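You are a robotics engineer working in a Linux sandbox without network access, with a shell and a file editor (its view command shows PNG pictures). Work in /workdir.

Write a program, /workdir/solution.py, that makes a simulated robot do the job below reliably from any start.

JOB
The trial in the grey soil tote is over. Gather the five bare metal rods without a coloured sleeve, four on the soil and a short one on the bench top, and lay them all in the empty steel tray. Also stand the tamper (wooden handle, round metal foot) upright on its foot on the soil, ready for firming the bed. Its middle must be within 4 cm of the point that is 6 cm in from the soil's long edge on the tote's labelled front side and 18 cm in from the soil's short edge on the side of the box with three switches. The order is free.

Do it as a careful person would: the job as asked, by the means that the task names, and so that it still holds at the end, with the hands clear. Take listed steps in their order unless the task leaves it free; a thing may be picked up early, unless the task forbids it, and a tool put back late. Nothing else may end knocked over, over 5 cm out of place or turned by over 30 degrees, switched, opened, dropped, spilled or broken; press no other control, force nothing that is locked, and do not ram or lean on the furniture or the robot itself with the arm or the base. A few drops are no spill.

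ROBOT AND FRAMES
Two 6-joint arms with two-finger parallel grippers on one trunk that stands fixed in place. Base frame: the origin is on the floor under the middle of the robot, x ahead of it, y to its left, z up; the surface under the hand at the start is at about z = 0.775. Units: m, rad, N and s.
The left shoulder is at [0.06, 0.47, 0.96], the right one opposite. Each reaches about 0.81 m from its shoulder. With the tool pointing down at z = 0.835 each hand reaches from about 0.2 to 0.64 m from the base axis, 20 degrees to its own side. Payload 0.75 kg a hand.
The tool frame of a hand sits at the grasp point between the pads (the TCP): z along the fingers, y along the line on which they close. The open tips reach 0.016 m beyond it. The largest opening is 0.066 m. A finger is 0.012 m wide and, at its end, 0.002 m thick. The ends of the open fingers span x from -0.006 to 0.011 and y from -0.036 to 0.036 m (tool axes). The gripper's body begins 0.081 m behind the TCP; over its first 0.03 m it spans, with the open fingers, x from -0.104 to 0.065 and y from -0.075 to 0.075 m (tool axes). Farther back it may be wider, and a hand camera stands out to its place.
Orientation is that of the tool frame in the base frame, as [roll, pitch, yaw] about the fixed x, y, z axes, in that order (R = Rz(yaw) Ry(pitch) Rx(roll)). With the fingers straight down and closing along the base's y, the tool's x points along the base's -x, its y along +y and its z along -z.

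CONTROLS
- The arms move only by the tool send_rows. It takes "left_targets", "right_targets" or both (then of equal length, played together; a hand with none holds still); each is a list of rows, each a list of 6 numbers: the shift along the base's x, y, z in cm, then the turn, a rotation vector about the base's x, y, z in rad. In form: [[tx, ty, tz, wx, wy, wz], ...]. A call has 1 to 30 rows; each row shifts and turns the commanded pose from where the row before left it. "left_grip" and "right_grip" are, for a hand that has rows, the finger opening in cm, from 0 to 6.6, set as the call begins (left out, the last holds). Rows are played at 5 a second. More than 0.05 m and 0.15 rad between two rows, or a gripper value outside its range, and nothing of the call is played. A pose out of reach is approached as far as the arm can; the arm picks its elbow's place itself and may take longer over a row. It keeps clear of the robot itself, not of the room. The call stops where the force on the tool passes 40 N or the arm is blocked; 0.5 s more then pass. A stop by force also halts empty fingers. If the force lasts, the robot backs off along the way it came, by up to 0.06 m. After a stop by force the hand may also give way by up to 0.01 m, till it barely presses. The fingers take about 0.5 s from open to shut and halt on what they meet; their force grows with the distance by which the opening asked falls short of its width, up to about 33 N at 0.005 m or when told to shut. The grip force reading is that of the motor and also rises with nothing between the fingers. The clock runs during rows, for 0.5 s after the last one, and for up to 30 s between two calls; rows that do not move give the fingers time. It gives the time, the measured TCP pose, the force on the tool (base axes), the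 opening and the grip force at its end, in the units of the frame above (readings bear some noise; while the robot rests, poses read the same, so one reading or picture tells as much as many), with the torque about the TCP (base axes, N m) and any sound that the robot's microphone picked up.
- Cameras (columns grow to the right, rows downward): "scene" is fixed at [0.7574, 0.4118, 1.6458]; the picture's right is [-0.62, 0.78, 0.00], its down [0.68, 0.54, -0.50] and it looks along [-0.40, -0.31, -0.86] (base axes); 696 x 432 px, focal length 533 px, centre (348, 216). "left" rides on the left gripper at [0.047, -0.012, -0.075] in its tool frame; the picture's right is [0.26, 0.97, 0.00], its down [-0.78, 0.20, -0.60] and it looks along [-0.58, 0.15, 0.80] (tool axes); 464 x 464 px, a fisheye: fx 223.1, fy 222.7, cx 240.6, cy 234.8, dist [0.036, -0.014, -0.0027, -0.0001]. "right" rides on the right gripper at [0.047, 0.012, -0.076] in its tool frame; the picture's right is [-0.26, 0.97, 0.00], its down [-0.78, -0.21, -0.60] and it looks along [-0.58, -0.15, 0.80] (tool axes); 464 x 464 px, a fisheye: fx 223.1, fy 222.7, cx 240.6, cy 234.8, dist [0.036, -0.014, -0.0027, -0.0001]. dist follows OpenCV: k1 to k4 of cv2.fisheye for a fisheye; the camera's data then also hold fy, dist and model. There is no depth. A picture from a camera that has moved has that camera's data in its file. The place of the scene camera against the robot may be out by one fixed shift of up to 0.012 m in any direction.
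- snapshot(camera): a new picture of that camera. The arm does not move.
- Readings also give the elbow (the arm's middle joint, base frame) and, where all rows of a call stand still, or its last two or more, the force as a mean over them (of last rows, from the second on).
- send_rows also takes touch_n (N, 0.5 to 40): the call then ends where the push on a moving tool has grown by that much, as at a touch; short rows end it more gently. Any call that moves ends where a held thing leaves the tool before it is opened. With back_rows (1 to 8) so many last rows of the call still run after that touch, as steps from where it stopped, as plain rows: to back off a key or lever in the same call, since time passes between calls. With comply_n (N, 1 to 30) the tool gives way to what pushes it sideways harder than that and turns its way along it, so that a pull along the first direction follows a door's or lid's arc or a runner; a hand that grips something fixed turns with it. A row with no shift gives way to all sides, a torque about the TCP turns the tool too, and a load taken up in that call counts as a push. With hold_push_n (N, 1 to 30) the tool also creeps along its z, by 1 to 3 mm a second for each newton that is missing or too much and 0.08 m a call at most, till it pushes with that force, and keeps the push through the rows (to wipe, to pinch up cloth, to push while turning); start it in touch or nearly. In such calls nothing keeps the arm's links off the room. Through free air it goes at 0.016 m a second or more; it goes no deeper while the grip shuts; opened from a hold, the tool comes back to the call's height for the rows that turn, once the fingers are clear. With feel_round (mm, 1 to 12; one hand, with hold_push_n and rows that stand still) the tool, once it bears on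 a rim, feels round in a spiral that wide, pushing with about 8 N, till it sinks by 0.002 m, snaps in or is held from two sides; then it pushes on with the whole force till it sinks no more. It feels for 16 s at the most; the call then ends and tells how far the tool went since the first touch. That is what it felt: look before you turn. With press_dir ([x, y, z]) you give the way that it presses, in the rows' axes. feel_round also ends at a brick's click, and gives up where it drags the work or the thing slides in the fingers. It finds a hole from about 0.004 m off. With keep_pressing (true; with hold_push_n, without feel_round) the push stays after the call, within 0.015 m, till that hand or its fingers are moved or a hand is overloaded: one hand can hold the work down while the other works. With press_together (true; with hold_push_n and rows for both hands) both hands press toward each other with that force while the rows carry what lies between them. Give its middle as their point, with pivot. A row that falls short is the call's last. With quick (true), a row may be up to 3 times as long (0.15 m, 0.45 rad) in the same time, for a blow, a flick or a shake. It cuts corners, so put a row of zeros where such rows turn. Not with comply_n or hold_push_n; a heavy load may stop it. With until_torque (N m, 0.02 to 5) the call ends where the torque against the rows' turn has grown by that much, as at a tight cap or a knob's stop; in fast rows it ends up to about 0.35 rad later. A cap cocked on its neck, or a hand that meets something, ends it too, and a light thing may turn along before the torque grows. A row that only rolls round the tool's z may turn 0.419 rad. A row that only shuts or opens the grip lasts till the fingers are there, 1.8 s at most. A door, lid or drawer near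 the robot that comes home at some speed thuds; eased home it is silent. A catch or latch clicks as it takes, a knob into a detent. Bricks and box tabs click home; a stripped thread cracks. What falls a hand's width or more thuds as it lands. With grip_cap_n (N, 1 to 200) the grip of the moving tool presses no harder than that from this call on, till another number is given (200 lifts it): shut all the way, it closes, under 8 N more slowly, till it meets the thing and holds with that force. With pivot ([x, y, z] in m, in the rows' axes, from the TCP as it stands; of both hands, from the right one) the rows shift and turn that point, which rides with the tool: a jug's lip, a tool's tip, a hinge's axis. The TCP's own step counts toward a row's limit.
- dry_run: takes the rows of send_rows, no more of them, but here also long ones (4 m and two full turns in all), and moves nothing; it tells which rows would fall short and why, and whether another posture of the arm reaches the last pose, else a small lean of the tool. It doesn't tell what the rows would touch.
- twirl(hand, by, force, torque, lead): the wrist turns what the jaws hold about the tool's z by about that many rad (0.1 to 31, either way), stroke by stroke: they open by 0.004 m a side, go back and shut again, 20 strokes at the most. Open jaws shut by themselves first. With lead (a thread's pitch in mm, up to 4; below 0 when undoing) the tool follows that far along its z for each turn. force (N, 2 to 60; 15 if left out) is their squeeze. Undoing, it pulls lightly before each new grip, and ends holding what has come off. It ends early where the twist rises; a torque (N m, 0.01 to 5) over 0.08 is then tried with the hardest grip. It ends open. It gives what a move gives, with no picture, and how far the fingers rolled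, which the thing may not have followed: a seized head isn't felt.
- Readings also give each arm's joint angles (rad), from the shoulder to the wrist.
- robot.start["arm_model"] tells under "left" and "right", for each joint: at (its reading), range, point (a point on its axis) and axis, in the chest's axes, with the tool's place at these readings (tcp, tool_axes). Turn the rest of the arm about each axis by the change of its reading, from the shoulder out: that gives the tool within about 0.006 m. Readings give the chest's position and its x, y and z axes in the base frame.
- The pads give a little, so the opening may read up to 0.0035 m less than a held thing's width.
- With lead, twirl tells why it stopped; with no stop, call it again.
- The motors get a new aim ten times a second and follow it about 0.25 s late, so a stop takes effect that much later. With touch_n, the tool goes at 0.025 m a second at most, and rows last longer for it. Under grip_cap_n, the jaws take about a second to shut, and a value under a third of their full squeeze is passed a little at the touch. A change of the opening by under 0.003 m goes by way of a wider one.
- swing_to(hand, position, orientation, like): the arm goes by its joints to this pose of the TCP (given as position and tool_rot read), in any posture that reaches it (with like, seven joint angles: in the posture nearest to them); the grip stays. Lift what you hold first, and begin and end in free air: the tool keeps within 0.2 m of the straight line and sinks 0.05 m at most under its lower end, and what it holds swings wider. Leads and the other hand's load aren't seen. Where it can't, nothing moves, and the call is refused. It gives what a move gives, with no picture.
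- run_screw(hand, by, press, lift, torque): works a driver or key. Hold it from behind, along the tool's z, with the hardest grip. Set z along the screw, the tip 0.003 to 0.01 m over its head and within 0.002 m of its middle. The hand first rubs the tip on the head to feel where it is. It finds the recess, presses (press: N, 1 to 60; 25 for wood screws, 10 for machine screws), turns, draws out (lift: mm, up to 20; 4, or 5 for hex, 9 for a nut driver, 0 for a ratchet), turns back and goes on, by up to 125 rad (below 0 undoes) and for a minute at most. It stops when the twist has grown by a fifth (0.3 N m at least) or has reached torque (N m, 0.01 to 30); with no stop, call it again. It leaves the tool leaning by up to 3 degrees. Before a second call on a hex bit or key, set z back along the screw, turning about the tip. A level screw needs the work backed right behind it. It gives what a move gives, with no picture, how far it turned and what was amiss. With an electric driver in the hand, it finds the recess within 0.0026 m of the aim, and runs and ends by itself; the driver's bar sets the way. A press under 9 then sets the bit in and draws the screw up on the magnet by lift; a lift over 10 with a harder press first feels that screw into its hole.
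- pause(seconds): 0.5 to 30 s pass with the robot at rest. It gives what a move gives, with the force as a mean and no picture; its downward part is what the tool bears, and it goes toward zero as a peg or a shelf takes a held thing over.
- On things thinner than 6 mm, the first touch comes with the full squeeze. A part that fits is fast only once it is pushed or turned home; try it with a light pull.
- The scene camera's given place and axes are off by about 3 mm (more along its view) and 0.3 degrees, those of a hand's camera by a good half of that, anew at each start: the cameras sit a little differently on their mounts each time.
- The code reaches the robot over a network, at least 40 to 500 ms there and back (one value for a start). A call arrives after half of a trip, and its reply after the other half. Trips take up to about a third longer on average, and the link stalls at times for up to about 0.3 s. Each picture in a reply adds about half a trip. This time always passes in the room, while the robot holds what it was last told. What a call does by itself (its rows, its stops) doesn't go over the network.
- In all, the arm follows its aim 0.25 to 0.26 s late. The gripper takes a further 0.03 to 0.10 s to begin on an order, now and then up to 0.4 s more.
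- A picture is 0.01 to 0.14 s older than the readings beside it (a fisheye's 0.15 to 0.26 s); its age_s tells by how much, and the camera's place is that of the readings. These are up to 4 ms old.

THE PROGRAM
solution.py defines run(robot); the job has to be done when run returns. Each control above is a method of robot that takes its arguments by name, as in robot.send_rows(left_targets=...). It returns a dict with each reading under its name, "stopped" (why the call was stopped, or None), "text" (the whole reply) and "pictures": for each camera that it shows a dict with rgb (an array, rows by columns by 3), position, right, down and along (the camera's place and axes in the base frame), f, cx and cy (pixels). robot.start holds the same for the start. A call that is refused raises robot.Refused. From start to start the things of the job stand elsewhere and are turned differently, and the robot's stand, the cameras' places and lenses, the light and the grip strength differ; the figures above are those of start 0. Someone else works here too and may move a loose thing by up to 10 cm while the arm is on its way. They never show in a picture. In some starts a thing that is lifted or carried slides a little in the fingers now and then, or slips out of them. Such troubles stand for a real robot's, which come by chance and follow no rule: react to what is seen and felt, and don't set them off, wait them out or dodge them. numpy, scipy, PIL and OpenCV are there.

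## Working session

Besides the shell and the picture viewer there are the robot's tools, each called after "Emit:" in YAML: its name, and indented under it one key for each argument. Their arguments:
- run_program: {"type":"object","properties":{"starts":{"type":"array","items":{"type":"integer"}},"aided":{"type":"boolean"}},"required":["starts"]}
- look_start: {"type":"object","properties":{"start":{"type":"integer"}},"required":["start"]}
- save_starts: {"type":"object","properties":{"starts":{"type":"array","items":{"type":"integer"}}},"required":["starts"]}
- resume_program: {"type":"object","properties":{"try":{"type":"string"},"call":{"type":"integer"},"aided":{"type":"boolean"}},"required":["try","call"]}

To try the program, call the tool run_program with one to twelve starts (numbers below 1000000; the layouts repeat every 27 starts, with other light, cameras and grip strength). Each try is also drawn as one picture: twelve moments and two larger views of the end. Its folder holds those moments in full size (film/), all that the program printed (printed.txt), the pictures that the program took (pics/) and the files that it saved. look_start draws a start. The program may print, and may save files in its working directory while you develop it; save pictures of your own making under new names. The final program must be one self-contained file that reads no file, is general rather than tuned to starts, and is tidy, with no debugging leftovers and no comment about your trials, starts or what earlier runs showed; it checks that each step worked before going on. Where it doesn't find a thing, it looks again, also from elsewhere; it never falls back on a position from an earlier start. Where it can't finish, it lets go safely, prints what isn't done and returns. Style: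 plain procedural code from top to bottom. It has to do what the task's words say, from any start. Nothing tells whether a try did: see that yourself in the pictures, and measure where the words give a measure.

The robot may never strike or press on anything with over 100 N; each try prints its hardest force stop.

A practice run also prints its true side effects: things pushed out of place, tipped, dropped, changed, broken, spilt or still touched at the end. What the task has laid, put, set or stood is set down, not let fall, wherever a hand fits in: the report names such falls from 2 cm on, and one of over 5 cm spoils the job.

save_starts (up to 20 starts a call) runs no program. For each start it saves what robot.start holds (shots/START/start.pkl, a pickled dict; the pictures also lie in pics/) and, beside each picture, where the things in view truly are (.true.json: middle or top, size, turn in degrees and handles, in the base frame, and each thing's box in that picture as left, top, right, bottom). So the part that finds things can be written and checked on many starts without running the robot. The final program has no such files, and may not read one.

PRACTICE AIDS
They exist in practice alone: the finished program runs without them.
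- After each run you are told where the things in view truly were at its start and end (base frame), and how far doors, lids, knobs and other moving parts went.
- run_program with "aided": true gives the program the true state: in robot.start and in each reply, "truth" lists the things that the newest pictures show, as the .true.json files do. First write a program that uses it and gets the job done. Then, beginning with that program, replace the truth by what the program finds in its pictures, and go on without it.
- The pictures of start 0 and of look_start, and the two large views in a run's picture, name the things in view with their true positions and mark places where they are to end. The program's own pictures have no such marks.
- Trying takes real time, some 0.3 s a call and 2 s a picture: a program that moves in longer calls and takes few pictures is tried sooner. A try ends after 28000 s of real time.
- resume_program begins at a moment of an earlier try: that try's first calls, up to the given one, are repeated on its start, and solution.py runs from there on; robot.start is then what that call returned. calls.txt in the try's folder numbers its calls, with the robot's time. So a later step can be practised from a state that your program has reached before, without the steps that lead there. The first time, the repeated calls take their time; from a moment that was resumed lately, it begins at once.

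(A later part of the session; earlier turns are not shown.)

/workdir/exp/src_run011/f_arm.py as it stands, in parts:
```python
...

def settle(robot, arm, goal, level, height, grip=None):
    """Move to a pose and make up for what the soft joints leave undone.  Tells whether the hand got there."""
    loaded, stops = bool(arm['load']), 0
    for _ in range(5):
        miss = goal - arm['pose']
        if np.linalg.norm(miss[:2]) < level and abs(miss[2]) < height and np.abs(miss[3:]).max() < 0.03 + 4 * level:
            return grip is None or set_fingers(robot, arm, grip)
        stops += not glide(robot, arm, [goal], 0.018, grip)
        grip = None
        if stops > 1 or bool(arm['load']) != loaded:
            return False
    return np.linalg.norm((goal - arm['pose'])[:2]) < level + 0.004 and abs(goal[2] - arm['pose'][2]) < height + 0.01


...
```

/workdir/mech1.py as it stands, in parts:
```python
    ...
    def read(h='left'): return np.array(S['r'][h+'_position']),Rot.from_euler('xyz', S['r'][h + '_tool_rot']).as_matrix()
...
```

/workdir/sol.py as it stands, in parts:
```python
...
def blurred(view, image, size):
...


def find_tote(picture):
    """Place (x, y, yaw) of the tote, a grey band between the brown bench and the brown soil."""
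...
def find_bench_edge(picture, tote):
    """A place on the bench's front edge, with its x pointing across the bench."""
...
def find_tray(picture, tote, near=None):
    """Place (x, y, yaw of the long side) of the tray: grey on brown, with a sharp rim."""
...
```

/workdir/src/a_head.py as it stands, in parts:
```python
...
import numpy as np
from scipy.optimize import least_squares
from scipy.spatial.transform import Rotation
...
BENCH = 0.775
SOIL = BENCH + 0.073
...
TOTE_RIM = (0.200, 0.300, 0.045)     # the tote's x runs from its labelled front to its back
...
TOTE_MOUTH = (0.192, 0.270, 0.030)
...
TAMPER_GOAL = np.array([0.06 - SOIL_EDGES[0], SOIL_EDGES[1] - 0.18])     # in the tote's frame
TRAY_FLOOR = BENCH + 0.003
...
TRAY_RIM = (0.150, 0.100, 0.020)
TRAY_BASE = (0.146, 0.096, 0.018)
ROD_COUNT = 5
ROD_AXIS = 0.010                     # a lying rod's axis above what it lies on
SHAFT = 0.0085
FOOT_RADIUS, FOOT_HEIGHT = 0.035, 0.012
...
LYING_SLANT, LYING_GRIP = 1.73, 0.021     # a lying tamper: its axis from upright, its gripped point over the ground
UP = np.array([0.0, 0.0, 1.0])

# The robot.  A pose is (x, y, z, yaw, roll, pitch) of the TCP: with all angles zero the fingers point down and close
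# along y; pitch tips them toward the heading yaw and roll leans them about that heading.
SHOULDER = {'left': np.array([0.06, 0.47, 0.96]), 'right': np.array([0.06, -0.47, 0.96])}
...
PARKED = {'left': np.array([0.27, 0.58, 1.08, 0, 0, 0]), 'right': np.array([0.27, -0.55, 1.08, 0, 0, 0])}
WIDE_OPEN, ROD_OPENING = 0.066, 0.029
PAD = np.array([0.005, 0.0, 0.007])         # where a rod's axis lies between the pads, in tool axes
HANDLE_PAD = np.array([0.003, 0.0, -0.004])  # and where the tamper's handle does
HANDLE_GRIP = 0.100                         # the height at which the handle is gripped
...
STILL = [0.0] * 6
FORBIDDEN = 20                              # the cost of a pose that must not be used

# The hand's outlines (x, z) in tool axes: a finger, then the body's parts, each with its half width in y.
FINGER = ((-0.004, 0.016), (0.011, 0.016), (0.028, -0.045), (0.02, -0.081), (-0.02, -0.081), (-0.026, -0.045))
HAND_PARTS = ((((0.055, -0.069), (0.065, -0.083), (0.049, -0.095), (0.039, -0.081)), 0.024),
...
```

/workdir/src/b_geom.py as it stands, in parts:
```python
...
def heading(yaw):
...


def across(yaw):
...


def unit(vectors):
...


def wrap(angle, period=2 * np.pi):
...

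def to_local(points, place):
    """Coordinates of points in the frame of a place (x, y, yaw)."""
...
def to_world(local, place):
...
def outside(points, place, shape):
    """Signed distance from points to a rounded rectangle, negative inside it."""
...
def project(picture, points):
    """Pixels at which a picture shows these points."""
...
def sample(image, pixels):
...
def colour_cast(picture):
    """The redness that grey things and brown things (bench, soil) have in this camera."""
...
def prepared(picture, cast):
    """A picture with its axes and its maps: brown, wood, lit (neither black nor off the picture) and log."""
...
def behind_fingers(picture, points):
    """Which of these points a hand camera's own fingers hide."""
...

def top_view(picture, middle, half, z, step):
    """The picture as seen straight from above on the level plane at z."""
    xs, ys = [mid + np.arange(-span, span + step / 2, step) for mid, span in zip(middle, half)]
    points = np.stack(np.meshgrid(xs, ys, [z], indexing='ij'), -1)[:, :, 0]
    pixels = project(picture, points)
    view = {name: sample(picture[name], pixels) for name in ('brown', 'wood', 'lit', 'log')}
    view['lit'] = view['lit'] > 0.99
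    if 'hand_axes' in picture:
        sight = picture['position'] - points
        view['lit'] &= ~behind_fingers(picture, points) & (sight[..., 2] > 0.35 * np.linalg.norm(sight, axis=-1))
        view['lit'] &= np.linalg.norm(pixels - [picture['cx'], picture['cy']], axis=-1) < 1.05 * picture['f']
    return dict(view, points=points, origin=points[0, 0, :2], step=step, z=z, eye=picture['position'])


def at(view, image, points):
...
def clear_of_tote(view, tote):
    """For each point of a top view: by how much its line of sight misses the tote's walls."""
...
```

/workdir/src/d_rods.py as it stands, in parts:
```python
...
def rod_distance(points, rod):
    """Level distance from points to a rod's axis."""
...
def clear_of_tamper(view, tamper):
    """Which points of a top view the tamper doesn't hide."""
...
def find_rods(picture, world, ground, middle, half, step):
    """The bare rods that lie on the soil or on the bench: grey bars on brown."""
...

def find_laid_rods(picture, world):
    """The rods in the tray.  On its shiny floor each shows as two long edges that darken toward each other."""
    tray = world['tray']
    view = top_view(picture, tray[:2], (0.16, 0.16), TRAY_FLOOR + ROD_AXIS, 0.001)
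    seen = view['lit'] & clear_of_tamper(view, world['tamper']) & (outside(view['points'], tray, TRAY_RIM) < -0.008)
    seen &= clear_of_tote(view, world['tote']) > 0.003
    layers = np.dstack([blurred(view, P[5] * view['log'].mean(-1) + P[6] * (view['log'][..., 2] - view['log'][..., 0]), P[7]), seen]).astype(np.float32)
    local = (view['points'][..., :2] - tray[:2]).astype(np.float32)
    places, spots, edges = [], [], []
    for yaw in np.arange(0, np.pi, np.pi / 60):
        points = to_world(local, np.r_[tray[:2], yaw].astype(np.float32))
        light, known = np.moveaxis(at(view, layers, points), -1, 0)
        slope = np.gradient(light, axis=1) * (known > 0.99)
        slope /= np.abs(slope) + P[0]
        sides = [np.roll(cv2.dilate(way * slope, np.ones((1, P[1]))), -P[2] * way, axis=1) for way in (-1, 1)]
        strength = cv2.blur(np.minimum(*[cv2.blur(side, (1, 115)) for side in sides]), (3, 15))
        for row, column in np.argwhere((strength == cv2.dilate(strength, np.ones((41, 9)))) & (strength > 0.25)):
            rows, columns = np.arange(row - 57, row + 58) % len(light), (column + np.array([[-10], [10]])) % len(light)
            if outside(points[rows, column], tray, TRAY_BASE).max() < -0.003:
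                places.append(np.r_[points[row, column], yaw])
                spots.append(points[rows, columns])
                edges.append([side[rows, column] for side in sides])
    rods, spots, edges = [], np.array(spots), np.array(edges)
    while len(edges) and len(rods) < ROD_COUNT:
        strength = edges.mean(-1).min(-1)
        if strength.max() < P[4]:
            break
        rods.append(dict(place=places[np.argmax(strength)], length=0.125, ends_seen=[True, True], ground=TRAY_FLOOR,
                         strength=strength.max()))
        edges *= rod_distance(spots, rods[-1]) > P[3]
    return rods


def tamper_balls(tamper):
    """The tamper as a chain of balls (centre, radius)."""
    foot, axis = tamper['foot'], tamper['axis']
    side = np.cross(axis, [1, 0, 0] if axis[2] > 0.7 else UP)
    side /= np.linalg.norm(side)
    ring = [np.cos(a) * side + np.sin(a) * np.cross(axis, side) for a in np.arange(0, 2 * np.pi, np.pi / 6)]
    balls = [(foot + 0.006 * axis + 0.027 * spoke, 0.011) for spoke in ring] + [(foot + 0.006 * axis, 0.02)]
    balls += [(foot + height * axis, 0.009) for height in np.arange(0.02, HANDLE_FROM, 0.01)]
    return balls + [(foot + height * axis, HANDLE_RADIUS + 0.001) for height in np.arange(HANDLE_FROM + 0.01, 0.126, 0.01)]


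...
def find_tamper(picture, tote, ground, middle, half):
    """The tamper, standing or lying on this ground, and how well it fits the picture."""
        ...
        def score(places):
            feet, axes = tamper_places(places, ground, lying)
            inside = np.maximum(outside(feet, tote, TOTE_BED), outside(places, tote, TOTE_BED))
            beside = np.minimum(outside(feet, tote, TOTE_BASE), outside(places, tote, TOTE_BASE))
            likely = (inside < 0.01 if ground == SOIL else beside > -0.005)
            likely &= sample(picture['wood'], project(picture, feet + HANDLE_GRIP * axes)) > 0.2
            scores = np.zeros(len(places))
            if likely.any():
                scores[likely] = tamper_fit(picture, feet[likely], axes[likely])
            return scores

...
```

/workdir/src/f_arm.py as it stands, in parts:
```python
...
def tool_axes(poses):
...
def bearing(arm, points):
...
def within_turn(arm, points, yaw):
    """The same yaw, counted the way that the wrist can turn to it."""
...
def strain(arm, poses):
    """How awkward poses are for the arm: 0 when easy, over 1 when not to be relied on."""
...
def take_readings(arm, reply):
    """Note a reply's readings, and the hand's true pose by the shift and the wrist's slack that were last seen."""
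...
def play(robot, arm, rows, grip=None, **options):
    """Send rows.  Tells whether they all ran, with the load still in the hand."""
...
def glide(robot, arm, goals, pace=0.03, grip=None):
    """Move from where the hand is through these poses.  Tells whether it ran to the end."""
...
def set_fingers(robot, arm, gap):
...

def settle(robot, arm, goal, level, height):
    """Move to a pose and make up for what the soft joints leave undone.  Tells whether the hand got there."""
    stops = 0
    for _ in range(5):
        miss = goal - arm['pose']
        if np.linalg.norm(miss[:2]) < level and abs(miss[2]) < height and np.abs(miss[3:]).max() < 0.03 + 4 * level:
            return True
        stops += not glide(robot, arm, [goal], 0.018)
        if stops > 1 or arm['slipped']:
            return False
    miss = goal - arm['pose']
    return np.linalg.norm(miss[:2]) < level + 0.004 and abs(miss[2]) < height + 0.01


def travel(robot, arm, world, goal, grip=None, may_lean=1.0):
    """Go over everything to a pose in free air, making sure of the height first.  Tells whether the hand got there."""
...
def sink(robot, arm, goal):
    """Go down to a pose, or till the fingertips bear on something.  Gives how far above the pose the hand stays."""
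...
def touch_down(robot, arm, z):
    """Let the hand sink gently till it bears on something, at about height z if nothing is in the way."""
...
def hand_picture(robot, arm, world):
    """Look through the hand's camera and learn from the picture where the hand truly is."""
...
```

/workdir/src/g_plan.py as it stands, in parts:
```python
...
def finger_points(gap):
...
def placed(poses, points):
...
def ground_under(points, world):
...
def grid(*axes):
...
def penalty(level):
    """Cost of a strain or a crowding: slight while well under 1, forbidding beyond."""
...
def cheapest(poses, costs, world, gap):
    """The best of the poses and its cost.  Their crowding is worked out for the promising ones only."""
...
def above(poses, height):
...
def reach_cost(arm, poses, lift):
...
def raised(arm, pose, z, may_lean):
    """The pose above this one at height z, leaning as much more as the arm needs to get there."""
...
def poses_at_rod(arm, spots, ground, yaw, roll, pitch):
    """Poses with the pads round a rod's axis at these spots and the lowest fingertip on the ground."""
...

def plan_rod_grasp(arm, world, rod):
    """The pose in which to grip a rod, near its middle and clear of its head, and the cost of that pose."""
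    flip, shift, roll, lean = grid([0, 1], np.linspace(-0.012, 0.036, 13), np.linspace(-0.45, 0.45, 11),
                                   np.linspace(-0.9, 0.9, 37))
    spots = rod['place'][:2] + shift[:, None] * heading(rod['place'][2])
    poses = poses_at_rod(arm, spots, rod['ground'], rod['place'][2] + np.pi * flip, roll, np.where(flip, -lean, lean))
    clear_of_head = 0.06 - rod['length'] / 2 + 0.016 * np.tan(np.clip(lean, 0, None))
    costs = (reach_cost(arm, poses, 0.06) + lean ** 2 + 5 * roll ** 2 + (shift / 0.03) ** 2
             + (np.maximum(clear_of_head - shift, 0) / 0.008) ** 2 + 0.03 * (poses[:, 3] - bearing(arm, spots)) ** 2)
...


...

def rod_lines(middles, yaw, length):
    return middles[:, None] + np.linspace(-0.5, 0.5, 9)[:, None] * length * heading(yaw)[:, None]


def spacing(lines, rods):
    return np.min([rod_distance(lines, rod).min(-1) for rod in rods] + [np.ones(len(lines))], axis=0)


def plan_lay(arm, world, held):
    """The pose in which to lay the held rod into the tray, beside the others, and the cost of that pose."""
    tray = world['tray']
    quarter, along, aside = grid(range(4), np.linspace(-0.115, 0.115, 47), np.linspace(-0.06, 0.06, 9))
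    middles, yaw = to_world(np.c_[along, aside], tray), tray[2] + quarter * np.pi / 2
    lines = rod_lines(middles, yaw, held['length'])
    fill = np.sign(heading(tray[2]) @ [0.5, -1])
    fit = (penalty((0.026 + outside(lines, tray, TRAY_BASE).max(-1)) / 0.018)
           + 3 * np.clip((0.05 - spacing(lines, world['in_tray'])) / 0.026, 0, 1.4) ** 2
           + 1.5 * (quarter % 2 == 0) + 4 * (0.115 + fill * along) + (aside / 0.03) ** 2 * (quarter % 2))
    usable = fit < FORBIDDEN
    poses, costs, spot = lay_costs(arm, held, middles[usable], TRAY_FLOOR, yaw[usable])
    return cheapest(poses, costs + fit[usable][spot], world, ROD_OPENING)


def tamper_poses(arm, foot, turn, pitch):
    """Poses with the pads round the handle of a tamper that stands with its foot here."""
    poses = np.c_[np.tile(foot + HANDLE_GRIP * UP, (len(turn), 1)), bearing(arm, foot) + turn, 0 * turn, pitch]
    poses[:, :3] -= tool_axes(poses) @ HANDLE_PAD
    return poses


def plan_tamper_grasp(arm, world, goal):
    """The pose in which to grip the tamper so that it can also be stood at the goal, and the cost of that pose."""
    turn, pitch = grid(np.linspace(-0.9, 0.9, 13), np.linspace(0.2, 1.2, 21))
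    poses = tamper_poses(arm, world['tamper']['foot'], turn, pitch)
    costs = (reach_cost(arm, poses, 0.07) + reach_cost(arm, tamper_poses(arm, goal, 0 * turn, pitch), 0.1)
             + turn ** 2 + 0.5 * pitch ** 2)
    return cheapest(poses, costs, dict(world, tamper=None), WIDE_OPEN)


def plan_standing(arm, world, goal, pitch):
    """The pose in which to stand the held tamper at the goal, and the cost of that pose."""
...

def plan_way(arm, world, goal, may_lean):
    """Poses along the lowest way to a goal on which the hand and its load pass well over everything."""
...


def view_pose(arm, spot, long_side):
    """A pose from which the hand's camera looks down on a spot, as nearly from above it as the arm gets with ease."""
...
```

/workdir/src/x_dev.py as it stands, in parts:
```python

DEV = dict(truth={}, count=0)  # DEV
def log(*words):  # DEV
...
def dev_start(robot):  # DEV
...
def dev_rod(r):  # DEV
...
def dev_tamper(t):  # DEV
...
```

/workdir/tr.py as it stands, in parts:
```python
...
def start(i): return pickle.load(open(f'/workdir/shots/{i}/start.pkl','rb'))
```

View /workdir/v/laid.png

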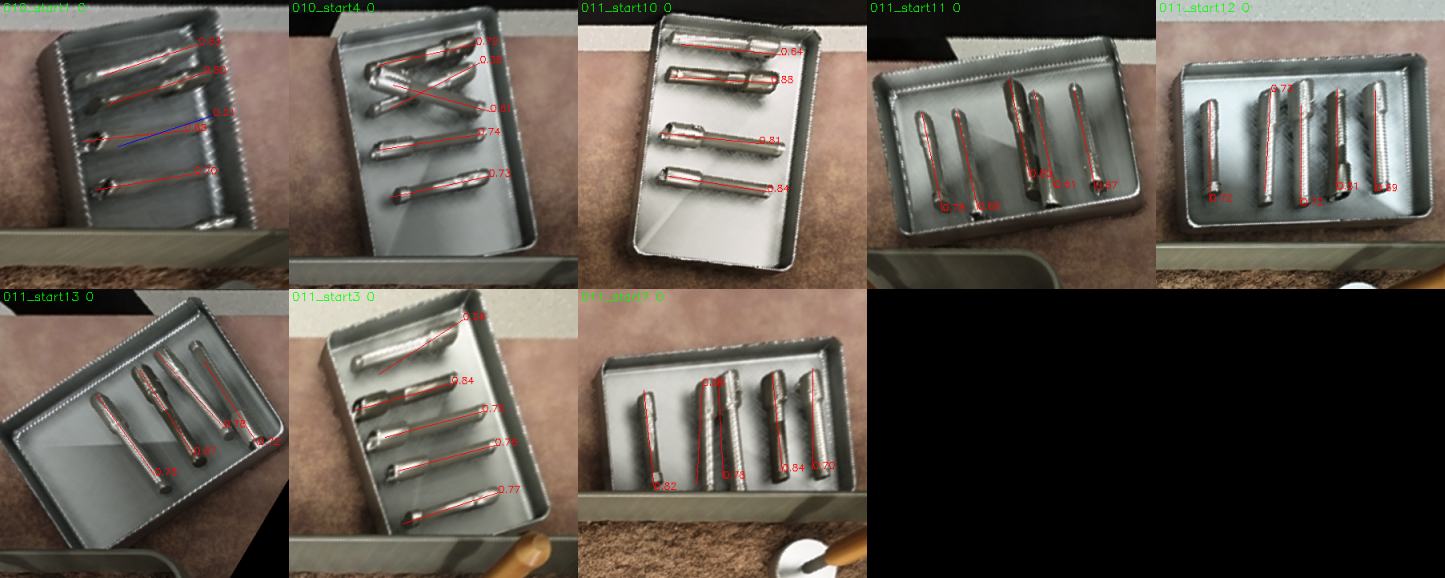

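```bash
cd /workdir && python3 - <<'EOF'
s=open('src/d_rods.py').read()
old=s[s.index("def find_laid_rods("):s.index("def tamper_balls(")]
new='''def find_laid_rods(picture, world):
    """The rods in the tray: bars warmer in colour than its floor and, where a hand's camera sees it glare, darker."""
    tray = world['tray']
    view = top_view(picture, tray[:2], (0.16, 0.16), TRAY_FLOOR + ROD_AXIS, 0.001)
    seen = view['lit'] & clear_of_tamper(view, world['tamper']) & (clear_of_tote(view, world['tote']) > 0.003)
    seen &= outside(view['points'], tray, TRAY_RIM) < -0.008
    shade = 3.5 * (view['log'][..., 2] - view['log'][..., 0]) + ('hand_axes' in picture) * view['log'].mean(-1)
    layers = np.dstack([blurred(view, shade, 0.001), seen]).astype(np.float32)
    local = (view['points'][..., :2] - tray[:2]).astype(np.float32)
    places, spots, edges = [], [], []
    for yaw in np.arange(0, np.pi, np.pi / 60):
        points = to_world(local, np.r_[tray[:2], yaw].astype(np.float32))
        turned, known = np.moveaxis(at(view, layers, points), -1, 0)
        slope = np.gradient(turned, axis=1) * (known > 0.99)
        slope /= np.abs(slope) + 0.02
        sides = [np.roll(cv2.dilate(way * slope, np.ones((1, 5))), -10 * way, axis=1) for way in (-1, 1)]
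        strength = cv2.blur(np.minimum(*[cv2.blur(side, (1, 115)) for side in sides]), (3, 15))
        for row, column in np.argwhere((strength == cv2.dilate(strength, np.ones((41, 9)))) & (strength > 0.3)):
            rows, columns = np.arange(row - 57, row + 58) % len(local), (column + np.array([[-10], [10]])) % len(local)
            if outside(points[rows, column], tray, TRAY_BASE).max() < -0.003:
                places.append(np.r_[points[row, column], yaw].astype(float))
                spots.append(points[rows, columns])
                edges.append([side[rows, column] for side in sides])
    rods, spots, edges = [], np.array(spots), np.array(edges)
    while len(edges) and len(rods) < ROD_COUNT:
        strength = edges.mean(-1).min(-1)
        if strength.max() < 0.38:
            break
        rods.append(dict(place=places[np.argmax(strength)], length=ROD_LENGTH, ends_seen=[True, True],
                         ground=TRAY_FLOOR, strength=strength.max()))
        edges *= rod_distance(spots, rods[-1]) > 0.0135
    return rods


'''
s=s.replace(old,new)
s=s.replace("""            likely &= sample(picture['wood'], project(picture, feet + HANDLE_GRIP * axes)) > 0.2
""","""            likely &= sample(picture['wood'], project(picture, feet + HANDLE_GRIP * axes)) > 0.2
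            if 'hand_axes' in picture:
                likely &= in_good_view(picture, feet) & (unit(picture['position'] - feet)[:, 2] > 0.55)
""")
open('src/d_rods.py','w').write(s)

s=open('src/b_geom.py').read()
s=s.replace('''def top_view(picture, middle, half, z, step):''','''def in_good_view(picture, points):
    """Which of these points a hand camera sees past its fingers, neither at a graze nor at the picture's edge."""
    off_centre = np.linalg.norm(project(picture, points) - [picture['cx'], picture['cy']], axis=-1)
    steep = unit(picture['position'] - points)[..., 2] > 0.35
    return steep & (off_centre < 1.05 * picture['f']) & ~behind_fingers(picture, points)


def top_view(picture, middle, half, z, step):''')
old=s[s.index("        sight = picture['position'] - points\n        view['lit']"):s.index("    return dict(view, points=points")]
s=s.replace(old,"        view['lit'] &= in_good_view(picture, points)\n")
open('src/b_geom.py','w').write(s)

s=open('src/a_head.py').read()
s=s.replace("from scipy.optimize import least_squares","from scipy.optimize import least_squares, linear_sum_assignment")
s=s.replace("ROD_COUNT = 5\n","ROD_COUNT, ROD_LENGTH = 5, 0.125\n")
s=s.replace("UP = np.array([0.0, 0.0, 1.0])\n","UP = np.array([0.0, 0.0, 1.0])\nNOWHERE = np.array([9.0, 9.0, 0.0])   # the place of a tray that has not been found\n")
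s=s.replace("FORBIDDEN = 20                              # the cost of a pose that must not be used\n","FORBIDDEN = 20                              # the cost of a pose that must not be used\nDETOUR = 5                                  # the cost of setting a thing down on the bench on its way\nMOST_STEPS, MOST_MISSES = 24, 4             # carries in all; failed tries of a hand at one spot\n")
open('src/a_head.py','w').write(s)

s=open('src/g_plan.py').read()
old=s[s.index("def plan_rod_grasp("):s.index("def plan_way(")]
new='''def rod_lines(middles, yaw, length):
    return middles[:, None] + np.linspace(-0.5, 0.5, 9)[:, None] * length * heading(yaw)[:, None]


def spacing(lines, rods):
    """Least level distance of each set of points from the axes of these rods."""
    return np.min([rod_distance(lines, rod).min(-1) for rod in rods] + [np.ones(len(lines))], axis=0)


def neighbours(world, rod):
    return [other for other in world['loose'] + world['laid'] if not same_rod(other, rod)]


def plan_rod_grasp(arm, world, rod, opening, near=None):
    """The pose in which to grip a rod, near its middle and clear of its head, and the cost of that pose."""
    flip, shift, roll, lean = grid([0, 1], np.linspace(-0.012, 0.036, 13), np.linspace(-0.45, 0.45, 11),
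                                   np.linspace(-0.9, 0.9, 37))
    spots = rod['place'][:2] + shift[:, None] * heading(rod['place'][2])
    poses = poses_at_rod(arm, spots, rod['ground'], rod['place'][2] + np.pi * flip, roll, np.where(flip, -lean, lean))
    clear_of_head = 0.06 - rod['length'] / 2 + 0.016 * np.tan(np.clip(lean, 0, None))
    tips = spots[:, None] + np.array([[-0.5], [0.5]]) * opening * across(rod['place'][2])
    costs = (1.5 * reach_cost(arm, poses, 0.06) + lean ** 2 + 5 * roll ** 2 + (shift / 0.03) ** 2
             + (np.maximum(clear_of_head - shift, 0) / 0.008) ** 2 + 0.03 * (poses[:, 3] - bearing(arm, spots)) ** 2
             + 2 * np.clip((0.014 - spacing(tips, neighbours(world, rod))) / 0.008, 0, 1.2) ** 2)
    if near is not None:
        costs += 3 * (np.abs(poses[:, 3] - near[3]) > 1)
    return cheapest(poses, costs, world, opening)


def bench_spots(world):
    """Free spots on the bench in front of the tote, and the cost of leaving a thing there for the left hand."""
    back, aside = grid(np.arange(0.1, 0.28, 0.03), np.arange(-0.27, 0.31, 0.03))
    spots = to_world(np.c_[-TOTE_RIM[0] - back, aside], world['tote'])
    room = np.minimum.reduce([outside(spots, world['tray'], TRAY_RIM), to_local(spots, world['edge'])[:, 0],
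                              spacing(spots[:, None], world['loose'])])
    for centre, radius in tamper_balls(world['tamper']) if world['tamper'] else []:
        room = np.minimum(room, np.linalg.norm(spots - centre[:2], axis=1) - radius - 0.02)
    far = np.linalg.norm(spots - SHOULDER['left'][:2], axis=1)
    costs = DETOUR + np.clip((far - 0.52) / 0.07, 0, None) ** 2 + np.clip((0.11 - room) / 0.04, 0, None) ** 2
    return spots[room > 0.065], costs[room > 0.065]


def tray_spots(world, length):
    """Middles and yaws with which a rod fits into the tray, and their costs.  The tray fills from its near end."""
    tray = world['tray']
    quarter, along, aside = grid(range(4), np.linspace(-0.11, 0.11, 45), np.linspace(-0.06, 0.06, 9))
    middles, yaw = to_world(np.c_[along, aside], tray), tray[2] + quarter * np.pi / 2
    lines = rod_lines(middles, yaw, length)
    fill = np.sign(heading(tray[2]) @ [0.5, -1])
    costs = (penalty((0.026 + outside(lines, tray, TRAY_BASE).max(-1)) / 0.018)
             + 3 * np.clip((0.048 - spacing(lines, world['laid'] + world['loose'])) / 0.026, 0, 1.2) ** 2
             + 4 * (0.11 + fill * along) + np.clip((np.abs(along) - 0.092) / 0.02, 0, None) ** 2
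             + np.where(quarter % 2, (aside / 0.03) ** 2, 1.5))
    return [values[costs < FORBIDDEN] for values in (middles, yaw, costs)]


def plan_lay(arm, world, held):
    """The pose in which to lay the held rod into the tray or, failing that, on the bench, and the cost of that pose."""
    spots, detour = bench_spots(world)
    spot, quarter = grid(np.arange(len(spots)), range(4))
    plans = []
    for ground, (middles, yaw, fit) in ((TRAY_FLOOR, tray_spots(world, held['length'])),
                                        (BENCH, (spots[spot], quarter * np.pi / 2 - 0.8, detour[spot] + DETOUR))):
        if len(middles) and not any(cost < 2 * DETOUR for _, cost in plans):
            k, roll, ease = grid(np.arange(len(middles)), np.linspace(-0.3, 0.3, 5), [0, 0.1, 0.2, 0.3])
            poses = poses_at_rod(arm, middles[k] + held['shift'] * heading(yaw[k]), ground, yaw[k], roll,
                                 held['pitch'] - np.sign(held['pitch']) * ease)
            costs = (fit[k] + reach_cost(arm, poses, 0.1) + 3 * roll ** 2 + 8 * ease ** 2
                     + 0.08 * (poses[:, 3] - bearing(arm, poses)) ** 2)
            plans.append(cheapest(poses, costs, world, ROD_OPENING + 0.006))
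    return min(plans, key=lambda plan: plan[1])


def tamper_goal(world):
    return np.r_[to_world(TAMPER_GOAL, world['tote']), SOIL]


def plan_standing(arm, world, foot, pitch):
    """The pose in which to stand the held tamper at its goal or, failing that, on the bench, and the cost of that pose.

    foot is the place of its foot in tool axes, pitch the hand's pitch with which it hangs upright.
    """
    spots, detour = bench_spots(world)
    feet, fit = np.vstack([tamper_goal(world), np.c_[spots, np.full(len(spots), BENCH)]]), np.r_[0, detour]
    k, turn, ease = grid(np.arange(len(feet)), np.linspace(-2.7, 2.7, 37), [0, 0.12, 0.24])
    poses = np.c_[feet[k], bearing(arm, feet[k]) + turn, 0 * turn, pitch - np.sign(pitch) * ease]
    poses[:, :3] += FOOT_RADIUS * np.sin(ease)[:, None] * UP - tool_axes(poses) @ foot
    return cheapest(poses, fit[k] + reach_cost(arm, poses, 0.08) + 0.2 * turn ** 2 + 30 * ease ** 2, world, WIDE_OPEN)


def plan_tamper_grasp(arm, world):
    """The pose in which to grip the tamper's handle so that it can then be stood up, and the cost of that pose."""
    tamper, rest = world['tamper'], dict(world, tamper=None)
    grip = tamper['foot'] + HANDLE_GRIP * tamper['axis']
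    if tamper['lying']:
        way, roll, lean = grid([1, -1], np.linspace(-0.3, 0.3, 5), np.linspace(0.4, 1.1, 8))
        yaw = within_turn(arm, grip, np.arctan2(way * tamper['axis'][1], way * tamper['axis'][0]))
        pitch, upright, costs = -way * lean, way * (LYING_SLANT - lean), 5 * roll ** 2
    else:
        turn, pitch = grid(np.linspace(-1.2, 1.2, 17), np.linspace(0.2, 1.2, 11))
        yaw, roll, upright, costs = bearing(arm, grip) + turn, 0 * turn, pitch, turn ** 2
    poses = np.c_[np.tile(grip, (len(yaw), 1)), yaw, roll, pitch]
    poses[:, :3] -= tool_axes(poses) @ HANDLE_PAD
    poses[:, 2] += np.maximum(tamper['ground'] - placed(poses, finger_points(0.04))[..., 2].min(-1), 0)
    onward = {angle: plan_standing(arm, rest, HANDLE_PAD + HANDLE_GRIP * np.array([np.sin(angle), 0, np.cos(angle)]),
                                   angle)[1] for angle in set(upright)}
    costs = costs + 1.5 * reach_cost(arm, poses, 0.07) + 0.5 * pitch ** 2 + [onward[angle] for angle in upright]
    return cheapest(poses, costs, rest, WIDE_OPEN)


'''
s=s.replace(old,new)
old=s[s.index("def view_pose("):]
new='''def view_pose(arm, spot, z, yaws):
    """A pose from which the hand's camera looks down on a spot, as nearly from above it as the arm gets with ease."""
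    yaw, back = grid(yaws, np.linspace(0, 0.4, 21))
    spots = spot[:2] + 0.04 * heading(yaw) - back[:, None] * heading(bearing(arm, spot))
    poses = np.c_[spots, 0 * yaw + z, within_turn(arm, spots, yaw), 0 * yaw, 0 * yaw - 0.1]
    return poses[np.argmin(4 * strain(arm, poses) ** 2 + (back / 0.06) ** 2 + 0.3 * np.abs(poses[:, 3]))]
'''
s=s.replace(old,new)
open('src/g_plan.py','w').write(s)
EOF
cat > src/h_job.py <<'EOF'


# ---------------------------------------------------------------- looking round

def merged(old, new):
    """A rod by its newer sighting, with the ends that this one doesn't show taken from the older."""
    place, ends_seen = new['place'].copy(), list(new['ends_seen'])
    if not all(ends_seen) and np.cos(place[2] - old['place'][2]) < 0 and old['length'] > new['length']:
        place[2] += np.pi
        ends_seen.reverse()
    was = to_local(old['place'], place)[0] + np.array([-0.5, 0.5]) * old['length']
    ends = np.array([-0.5, 0.5]) * new['length']
    ends = np.where(ends_seen, ends, [min(ends[0], was[0]), max(ends[1], was[1])])
    place[:2] += ends.mean() * heading(place[2])
    return dict(new, place=place, length=ends[1] - ends[0], ends_seen=ends_seen,
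                strength=max(old['strength'], new['strength']))


def mismatch(one, other):
    """How far apart two sightings of a rod are: under 1 if it may just have rolled a little."""
    turn = wrap(one['place'][2] - other['place'][2], np.pi)
    return np.linalg.norm(np.r_[to_local(one['place'], other['place']), turn] / [0.07, 0.03, 0.35])


def same_rod(one, other):
    return (min(rod_distance(one['place'], other), rod_distance(other['place'], one)) < 0.012
            and abs(wrap(one['place'][2] - other['place'][2], np.pi)) < 0.25)


def rods_missing(world):
    return ROD_COUNT - len(world['laid']) - sum(rod['length'] > SURE_LENGTH for rod in world['loose'])


def see_tray(world, picture):
    """Bring the place of the tray and of what lies in it up to date.  Tells whether the picture shows the tray."""
    old = world['tray']
    tray, quality = find_tray(picture, world['tote'], old) if old is not NOWHERE else (old, 0)
    if quality < 0.4:
        tray, quality = max((tray, quality), find_tray(picture, world['tote']), key=lambda found: found[1])
    log('   tray', np.round(tray, 3), round(quality, 2))  # DEV
    tray[2] = old[2] + wrap(tray[2] - old[2], np.pi)
    moved = np.linalg.norm(tray[:2] - old[:2]) > 0.025 or abs(tray[2] - old[2]) > 0.15
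    if quality < (0.36 if moved and old is not NOWHERE else 0.3):
        return False
    if moved or picture['located']:
        world['tray'] = tray
        for rod in world['laid'] + [rod for rod in world['loose'] if rod['ground'] == TRAY_FLOOR]:
            rod['place'] = np.r_[to_world(to_local(rod['place'], old), tray), rod['place'][2] + tray[2] - old[2]]
    return True


def see_laid_rods(world, picture):
    """Follow the laid rods to where they have rolled.  Gives the other rods in the tray, which nobody set down there."""
    found, laid = find_laid_rods(picture, world), world['laid']
    misses = np.array([[mismatch(old, new) for new in found] for old in laid]).reshape(len(laid), len(found))
    pairs = {i: j for i, j in zip(*linear_sum_assignment(np.minimum(misses, 1))) if misses[i, j] < 1}
    for i, rod in enumerate(laid):
        rod['seen'] = i in pairs
        if rod['seen'] and picture['located']:
            rod['place'] = found[pairs[i]]['place']
    log('   in tray', [dev_rod(rod) for rod in found], [rod['seen'] for rod in laid])  # DEV
    return [rod for j, rod in enumerate(found) if j not in pairs.values()]


def add_loose(world, rod, located):
    log('   rod', dev_rod(rod))  # DEV
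    known = [other for other in world['loose'] if same_rod(rod, other) or not located and mismatch(rod, other) < 1]
    if not known:
        world['loose'].append(rod)
    elif located:
        known[0].update(merged(known[0], rod))


def search_areas(world, picture):
    """The middle and the half sizes of the area on each ground in which a picture is searched."""
    front = to_world(np.array([-TOTE_RIM[0] - 0.2, 0.0]), world['tote'])
    if 'hand_axes' in picture:
        return {SOIL: (world['tote'][:2], (0.2, 0.29)), BENCH: ((front[0], picture['position'][1]), (0.22, 0.3))}
    return {SOIL: (world['tote'][:2], (0.2, 0.29)), BENCH: (front, (0.22, 0.44))}


def see_tamper(world, picture, areas):
    """Bring the tamper's place up to date.  Tells whether the picture shows it in one of these areas."""
    tamper = max((find_tamper(picture, world['tote'], ground, *area) for ground, area in areas.items()),
                 key=lambda found: found['quality'])
    log('   tamper', dev_tamper(tamper), tamper['ground'], round(float(tamper['quality']), 2))  # DEV
    if tamper['quality'] > 0.44:
        world['tamper'] = tamper
    return tamper['quality'] > 0.44


def take_in(world, picture):
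    """Add what a picture shows of the things that are still sought."""
    areas = search_areas(world, picture)
    if 'tray' in world['sought'] and see_tray(world, picture):
        world['sought'].remove('tray')
    if 'tamper' in world['sought'] and see_tamper(world, picture, areas):
        world['sought'].remove('tamper')
    for ground, area in areas.items():
        for rod in find_rods(picture, world, ground, *area, 0.0015):
            if all(rod['ends_seen']) or abs(to_local(rod['place'], world['tote'])[1]) < 0.4:
                add_loose(world, rod, picture['located'])
    if 'tray' not in world['sought'] and np.linalg.norm(picture['position'][:2] - world['tray'][:2]) < (0.2 if 'hand_axes' in picture else 9):
        strays = see_laid_rods(world, picture)
        if rods_missing(world) > 0:
            for rod in [rod for rod in strays if rod['strength'] > 0.45]:
                add_loose(world, rod, picture['located'])
    while rods_missing(world) < 0 and not all(rod['seen'] for rod in world['laid']):
        world['laid'].pop(max(i for i, rod in enumerate(world['laid']) if not rod['seen']))


def park(robot, arm, world):
    if np.linalg.norm(arm['pose'][:3] - PARKED[arm['side']][:3]) > 0.05:
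        travel(robot, arm, world, PARKED[arm['side']], WIDE_OPEN)


def free_hand(robot, arms, world, side):
    """The arm of this side, with the other one out of its way."""
    park(robot, arms['right' if side == 'left' else 'left'], world)
    return arms[side]


def look_at(robot, arm, world, spot, z=1.05, yaws=np.linspace(-1.5, 1.5, 13)):
    travel(robot, arm, world, view_pose(arm, spot, z, yaws), None if arm['load'] else WIDE_OPEN)
    return hand_picture(robot, arm, world)


def scene_picture(robot):
    raw = robot.snapshot(camera='scene')['pictures']['scene']
    return dict(prepared(raw, colour_cast(raw)), located=True)


def survey(robot, arms, world):
    """With the hands out of the way, find everything anew.  What the scene camera misses, the hands' cameras seek."""
    for arm in arms.values():
        park(robot, arm, world)
    world.update(scene=scene_picture(robot), loose=[], sought={'tray', 'tamper'})
    take_in(world, world['scene'])
    lookouts = [(side, to_world(np.array(spot), world['tote'])) for side, spot in LOOKOUTS]
    for side, spot in [('left', world['tray'])] * (world['tray'] is not NOWHERE) + lookouts:
        if world['sought'] or rods_missing(world) > 0:
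            take_in(world, look_at(robot, free_hand(robot, arms, world, side), world, spot))


# ---------------------------------------------------------------- picking up and setting down

def pad_place(pose):
    return pose[:2] + (tool_axes(pose) @ PAD)[:2]


def close_on(robot, arm, grasp, narrowest, widest):
    """From above a pose, go down and grip.  Unless the fingers meet something that wide, they let go and rise again."""
    gripped = False
    if settle(robot, arm, above(grasp, 0.026), 0.002, 0.007) and sink(robot, arm, above(grasp, -0.003)) < 0.013:
        opening = arm['gap']
        log('   down', np.round(1000 * (arm['pose'] - grasp), 1))  # DEV
        gripped = set_fingers(robot, arm, 0) and narrowest < arm['gap'] < widest
        if not gripped:
            set_fingers(robot, arm, opening)
    if not gripped:
        glide(robot, arm, [above(arm['pose'], 0.06)], 0.015)
    return gripped


def take_load(arm, balls):
    axes = tool_axes(arm['pose'])
    arm['load'] = [((centre - arm['pose'][:3]) @ axes, radius) for centre, radius in balls]


def let_go(robot, arm, opening):
    """Take the pressure off, open the fingers by this much and draw them away."""
    arm['load'] = []
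    play(robot, arm, [[0, 0, 0.3, 0, 0, 0]])
    play(robot, arm, [[0, 0, 0.1, 0, 0, 0]] * 3, arm['gap'] + opening)
    glide(robot, arm, [above(arm['pose'], 0.07)], 0.018)


def set_down(robot, arm, pose, opening, slack):
    """From above a pose, lower the load till it rests there and let go.  Tells whether that was done."""
    if settle(robot, arm, above(pose, 0.03), 0.004, 0.008) and touch_down(robot, arm, pose[2]):
        log('   down', np.round(1000 * (arm['pose'] - pose), 1))  # DEV
        if arm['pose'][2] < pose[2] + slack:
            let_go(robot, arm, opening)
            return True
    if arm['load']:
        glide(robot, arm, [above(arm['pose'], 0.05)], 0.015)
    return False


def put_back(robot, arm, world, grasp):
    """Set a load that can't be delivered down where it was taken from, or else right where the hand is."""
    if arm['load'] and travel(robot, arm, world, above(grasp, 0.06), may_lean=0.5):
        set_down(robot, arm, grasp, 0.03, 0.05)
    if arm['load']:
        touch_down(robot, arm, BENCH)
        let_go(robot, arm, 0.03)


def whole(rod):
    """The rod, with an end that was hidden put where a rod of the usual length would have it."""
    extra = max(ROD_LENGTH - rod['length'], 0) * (not all(rod['ends_seen']))
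    shift = extra / 2 * (int(rod['ends_seen'][0]) - int(rod['ends_seen'][1]))
    return dict(rod, place=rod['place'] + np.r_[shift * heading(rod['place'][2]), 0], length=rod['length'] + extra)


def opening_for(world, rod):
    """The fingers' opening for a rod: wider where its neighbours leave room."""
    room = spacing(rod_lines(rod['place'][None, :2], rod['place'][2:], 0.06), neighbours(world, rod))[0]
    return float(np.clip(2 * room - 0.06, ROD_OPENING, ROD_OPENING + 0.007))


def see_rod_again(robot, arm, world, rod, grasp):
    """Go near a rod and look at it.  Gives where it is now, or None."""
    if rod['ground'] == TRAY_FLOOR:
        picture = look_at(robot, arm, world, world['tray'], 1.0)
        if not see_tray(world, picture):
            return None
        found = [new for new in see_laid_rods(world, picture) if picture['located'] and mismatch(new, rod) < 1] + [rod]
    elif travel(robot, arm, world, raised(arm, grasp, grasp[2] + 0.095, 1.0), WIDE_OPEN):
        picture = hand_picture(robot, arm, world)
        found = find_rods(picture, world, rod['ground'], rod['place'][:2], (0.13, 0.13), 0.001)
        found = [new for new in found if new['length'] > SURE_LENGTH and
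                 not any(mismatch(new, other) < mismatch(new, rod) for other in neighbours(world, rod))]
        found.sort(key=lambda new: mismatch(new, rod))
    else:
        return None
    log('   again', [dev_rod(r) for r in found])  # DEV
    return (merged(rod, found[0]) if mismatch(found[0], rod) < 1 else found[0]) if found else None


def pick_rod(robot, arm, world, rod, misses):
    """Grip a rod and lift it.  Gives how it lies in the hand, or None."""
    grasp = plan_rod_grasp(arm, world, whole(rod), opening_for(world, rod))[0]
    for _ in range(3):
        seen = see_rod_again(robot, arm, world, rod, grasp)
        if seen is None:
            return None
        rod.update(seen)
        opening, before = opening_for(world, rod), grasp
        grasp, cost = plan_rod_grasp(arm, world, whole(rod), opening, before)
        log('   grasp', np.round(grasp, 3), round(cost, 2), dev_rod(rod))  # DEV
        if cost >= FORBIDDEN:
            return None
        if np.linalg.norm(grasp[:2] - before[:2]) < 0.025 and abs(grasp[3] - before[3]) < 0.3:
            break
    else:
        return None
    if rod['ground'] == TRAY_FLOOR and not travel(robot, arm, world, above(grasp, 0.08)):
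        return None
    widest = 0.028 if misses or rod['ground'] == TRAY_FLOOR else 0.02
    if not (settle(robot, arm, above(grasp, 0.05), 0.006, 0.012, opening) and close_on(robot, arm, grasp, 0.01, widest)):
        return None
    world['loose'] = [other for other in world['loose'] if other is not rod]
    rod, pose = whole(rod), arm['pose']
    shift = (pad_place(pose) - rod['place'][:2]) @ heading(pose[3])
    line = rod_lines((pad_place(pose) - shift * heading(pose[3]))[None], pose[3:4], rod['length'] - 0.02)[0]
    take_load(arm, [(np.r_[spot, rod['ground'] + ROD_AXIS], 0.013) for spot in line])
    near_wall = rod['ground'] == SOIL and outside(line, world['tote'], TOTE_MOUTH).max() > -0.035
    glide(robot, arm, [pose + np.r_[near_wall * 0.008 * unit(world['tote'][:2] - pose[:2]), 0.055, 0, 0, 0]], 0.015)
    return dict(length=max(rod['length'], 0.11), shift=shift, pitch=pose[5], grasp=pose)


def move_rod(robot, arm, world, rod, misses):
    """Carry a rod into the tray.  Tells whether it was then seen there."""
    held = pick_rod(robot, arm, world, rod, misses)
    if held is None:
        return False
    for attempt in range(3):
        if not arm['load']:
            return False
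        lay, cost = plan_lay(arm, world, held)
        if outside(lay, world['tray'], TRAY_RIM) < 0:
            picture = look_at(robot, arm, world, world['tray'], 1.0 + 0.03 * attempt, lay[3:4])
            if arm['slipped'] or not see_tray(world, picture):
                continue
            lay, cost = plan_lay(arm, world, held)
        log('   lay', np.round(lay, 3), round(cost, 2))  # DEV
        if (cost < FORBIDDEN and travel(robot, arm, world, above(lay, 0.075))
                and set_down(robot, arm, lay, 0.02, 0.014 + 0.012 * attempt)):
            if outside(lay, world['tray'], TRAY_RIM) > 0:
                return False
            middle = pad_place(lay) - held['shift'] * heading(lay[3])
            world['laid'].append(dict(place=np.r_[middle, lay[3]], length=held['length'], seen=False))
            picture = look_at(robot, arm, world, world['tray'], 1.02)
            if see_tray(world, picture):
                see_laid_rods(world, picture)
            return world['laid'][-1]['seen']
    put_back(robot, arm, world, held['grasp'])
    return False


def tamper_in_place(world):
    tamper = world['tamper']
    return (tamper is not None and 'tamper' not in world['sought'] and not tamper['lying']
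            and np.linalg.norm(tamper['foot'] - tamper_goal(world)) < 0.025)


def handle_place(tamper):
    return tamper['foot'] + HANDLE_GRIP * tamper['axis']


def pick_tamper(robot, arm, world):
    """Grip the tamper's handle and lift it.  Gives how it hangs in the hand, or None."""
    for _ in range(4):
        before = world['tamper']
        grasp, cost = plan_tamper_grasp(arm, world)
        log('   grasp', np.round(grasp, 3), round(cost, 2))  # DEV
        back = np.r_[(0.11 * UP if before['lying'] else 0.045 * UP - 0.05 * tool_axes(grasp)[:, 2]), 0, 0, 0]
        if cost >= FORBIDDEN or not travel(robot, arm, world, grasp + back, WIDE_OPEN):
            return None
        if not see_tamper(world, hand_picture(robot, arm, world), {before['ground']: (handle_place(before)[:2], (0.12, 0.12))}):
            return None
        tamper = world['tamper']
        shift = handle_place(tamper) - handle_place(before)
        if np.linalg.norm(shift) < 0.015 and tamper['axis'] @ before['axis'] > 0.98:
            break
    else:
        return None
    if not close_on(robot, arm, grasp + np.r_[shift, 0, 0, 0], 0.02, 0.036):
        return None
    take_load(arm, tamper_balls(tamper))
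    world['tamper'], pose = None, arm['pose']
    down = -tamper['axis'] @ tool_axes(pose)
    held = dict(foot=(tamper['foot'] - pose[:3]) @ tool_axes(pose) * [1, 0, 1], pitch=np.arctan2(down[0], down[2]), grasp=pose)
    glide(robot, arm, [above(pose, 0.05)], 0.015)
    return held


def move_tamper(robot, arm, world):
    """Stand the tamper on the soil.  Tells whether it was then seen standing at its goal."""
    held = pick_tamper(robot, arm, world)
    if held is None:
        return False
    for _ in range(3):
        if not arm['load']:
            return False
        stand, cost = plan_standing(arm, world, held['foot'], held['pitch'])
        log('   stand', np.round(stand, 3), round(cost, 2), np.round(held['foot'], 3), round(held['pitch'], 2))  # DEV
        if cost >= FORBIDDEN or not travel(robot, arm, world, above(stand, 0.07), may_lean=0.5):
            continue
        hand_picture(robot, arm, world)
        if set_down(robot, arm, stand, 0.04, 0.04):
            foot = stand[:3] + tool_axes(stand) @ held['foot']
            foot[2] = ground_under(foot, world)
            world['tamper'] = dict(foot=foot, axis=UP, ground=foot[2], lying=False)
            return see_tamper(world, hand_picture(robot, arm, world), {foot[2]: (foot[:2], (0.12, 0.12))}) and tamper_in_place(world)
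    put_back(robot, arm, world, held['grasp'])
    return False


# ---------------------------------------------------------------- the job

def misses_at(world, side, spot):
    return sum(hand == side and np.linalg.norm(place[:2] - spot[:2]) < 0.04 for hand, place in world['misses'])


def best_hand(arms, world, spot, cost_for):
    """The side whose hand is best for the thing at a spot, and its cost.  Only the left hand reaches tray and soil."""
    costs = {}
    for side, detour in (('left', 0), ('right', DETOUR)):
        misses = misses_at(world, side, spot)
        if misses < MOST_MISSES and min(costs.values(), default=FORBIDDEN) > detour:
            cost = cost_for(arms[side])
            if cost < FORBIDDEN:
                costs[side] = cost + detour + 3 * misses
    return min(costs.items(), key=lambda pair: pair[1], default=(None, np.inf))


def next_carry(arms, world):
    """The hand and the thing to carry next: the rods on the soil, which cover the tamper's goal, then the easiest."""
    rods = [rod for rod in world['loose'] if rod['length'] > SURE_LENGTH or rods_missing(world) > 0]
    rods.sort(key=lambda rod: -rod['strength'] * rod['length'])
    if 'tray' in world['sought']:
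        rods = []
    choices = []
    for rod in rods[:ROD_COUNT - len(world['laid'])]:
        side, cost = best_hand(arms, world, rod['place'],
                               lambda arm: plan_rod_grasp(arm, world, whole(rod), opening_for(world, rod))[1])
        if side:
            choices.append((cost - 100 * (rod['ground'] != BENCH and rod['length'] > SURE_LENGTH) - 10 * rod['place'][1] * (rod['ground'] == SOIL), side, rod))
    if 'tamper' not in world['sought'] and not tamper_in_place(world) and all(choice[0] > 3 for choice in choices):
        side, _ = best_hand(arms, world, world['tamper']['foot'], lambda arm: plan_tamper_grasp(arm, world)[1])
        if side:
            return side, world['tamper']
    return min(choices, key=lambda choice: choice[0])[1:] if choices else (None, None)


def wake(robot, side):
    """An arm's state, with the arm brought out of the scene camera's view of the bench."""
    arm = dict(side=side, offset=np.zeros(3), slack=np.zeros(3), located=False, load=[], slipped=False,
               cast=colour_cast(robot.start['pictures'][side]))
    take_readings(arm, robot.start)
    glide(robot, arm, [PARKED[side]], 0.04, WIDE_OPEN)
    return arm


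def report(world):
    undone = []
    if len(world['laid']) < ROD_COUNT:
        undone.append(f"{ROD_COUNT - len(world['laid'])} of the rods not laid in the tray")
    if not tamper_in_place(world):
        undone.append('the tamper not stood at its place on the soil')
    print('Not done: ' + '; '.join(undone) + '.' if undone else 'Done: the rods lie in the tray and the tamper stands on the soil.')


def run(robot):
    dev_start(robot)  # DEV
    arms = {side: wake(robot, side) for side in ('right', 'left')}
    scene = scene_picture(robot)
    tote, quality = find_tote(scene)
    log('   tote', np.round(tote, 3), round(quality, 2))  # DEV
    world = dict(tote=tote, edge=find_bench_edge(scene, tote), tray=NOWHERE, tamper=None, laid=[], misses=[])
    dev_resume(robot, world, scene)  # DEV
    survey(robot, arms, world)
    surveyed = True
    for _ in range(MOST_STEPS):
        side, thing = next_carry(arms, world)
        if side is None and surveyed:
            break
        worked = False
        if side is not None:
            arm = free_hand(robot, arms, world, side)
            spot = thing['foot'] if thing is world['tamper'] else thing['place']
            log('STEP', side, 'tamper' if thing is world['tamper'] else dev_rod(thing))  # DEV
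            if thing is world['tamper']:
                worked = move_tamper(robot, arm, world)
            else:
                worked = move_rod(robot, arm, world, thing, misses_at(world, side, spot))
            if not worked and not arm['slipped']:
                world['misses'].append((side, spot))
            arm['slipped'] = False
        surveyed = not worked
        if surveyed:
            log('SURVEY')  # DEV
            survey(robot, arms, world)
    for arm in arms.values():
        park(robot, arm, world)
    report(world)
EOF
python3 - <<'EOF'
s=open('/workdir/src/a_head.py').read()
s=s.replace("ROD_AXIS = 0.010 ","SURE_LENGTH = 0.07                   # a shorter piece of metal may be something else\nROD_AXIS = 0.010 ")
s=s.replace("WIDE_OPEN, ROD_OPENING","""LOOKOUTS = (('left', (-0.12, 0.1)), ('left', (-0.35, -0.12)), ('left', (-0.35, 0.3)), ('right', (-0.35, -0.35)),
            ('right', (-0.35, -0.65)), ('right', (-0.15, -0.15)), ('left', (-0.35, 0.6)))     # in the tote's frame
WIDE_OPEN, ROD_OPENING""")
open('/workdir/src/a_head.py','w').write(s)
s=open('/workdir/src/f_arm.py').read()
s=s.replace('''def settle(robot, arm, goal, level, height):
    """Move to a pose and make up for what the soft joints leave undone.  Tells whether the hand got there."""
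    stops = 0
    for _ in range(5):
        miss = goal - arm['pose']
        if np.linalg.norm(miss[:2]) < level and abs(miss[2]) < height and np.abs(miss[3:]).max() < 0.03 + 4 * level:
            return True
        stops += not glide(robot, arm, [goal], 0.018)
''','''def settle(robot, arm, goal, level, height, grip=None):
    """Move to a pose and make up for what the soft joints leave undone.  Tells whether the hand got there."""
    stops = 0
    for _ in range(5):
        miss = goal - arm['pose']
        if (np.linalg.norm(miss[:2]) < level and abs(miss[2]) < height and np.abs(miss[3:]).max() < 0.03 + 4 * level
                and (grip is None or abs(arm['gap'] - grip) < 0.003)):
            return True
        stops += not glide(robot, arm, [goal], 0.018, grip)
''')
open('/workdir/src/f_arm.py','w').write(s)
s=open('/workdir/src/x_dev.py').read()
s+='''def dev_resume(robot, world, scene):  # DEV
    if robot.start['time'] > 1 and DEV.get('prefill'):  # DEV
        see_tray(world, scene)  # DEV
        world['laid'] = [dict(rod, seen=True) for rod in find_laid_rods(scene, world)]  # DEV
        world['laid'] += [dict(place=NOWHERE.copy(), length=0.1, seen=True)] * 0  # DEV
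'''
s=s.replace("DEV = dict(truth={}, count=0)","DEV = dict(truth={}, count=0, prefill=True)")
open('/workdir/src/x_dev.py','w').write(s)
EOF
./build.sh && python3 -c "import sol" && cat t_scene.py
```

```text
from sol import *;from tr import *;import time,sys,os
np.set_printoptions(suppress=True,linewidth=200,precision=1)
E=[]
for i in range(int(sys.argv[1]),int(sys.argv[2])):
    s=start(i);T=truth(i);p=T['near soil patch_top']['top'];c=s['pictures']['scene']
    t0=time.time();cast=colour_cast(c);c=prepared(c,cast)
    tote,q=find_tote(c)
    tray,q2=find_tray(c,tote);t=T['steel tray'];t1=time.time()
    front=to_world(np.array([-0.4,0]),tote)
    tam,q3=find_standing_tamper(c,BENCH,front,(0.17,0.5))
    w=dict(edge=find_bench_edge(c,tote),tote=tote,tray=tray,tamper=tam)
    rods=find_rods(c,w,SOIL,tote[:2],(0.21,0.3),0.0015)+find_rods(c,w,BENCH,front,(0.21,0.42),0.0015)
    o=''
    for r in rods:
        n=min((k for k in T if 'metal rod' in k),key=lambda k:np.linalg.norm(T[k]['centre'][:2]-r['place'][:2]));t=T[n]
        if len(rods)<5 or r['strength']<0.9:o+=' %s(%d %d %d° L%d w%d %.2f)'%(n[:2],*((r['place'][:2]-t['centre'][:2])*1000),wrap(np.degrees(r['place'][2])-t['yaw']-90,360),(r['length']-t['size'][2])*1000,r['width']*1000,r['strength'])
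    print(i,'tote',(tote[:2]-p[:2]-[0.135,-0.115])*1000,'tam',(tam['foot'][:2]-T['soil tamper']['centre'][:2])*1000,'%.2f'%q3,len(rods),o if len(rods)!=5 else min(r['strength'] for r in rods),'%.3f'%(w['edge'][0]-tote[0]),flush=True)
```

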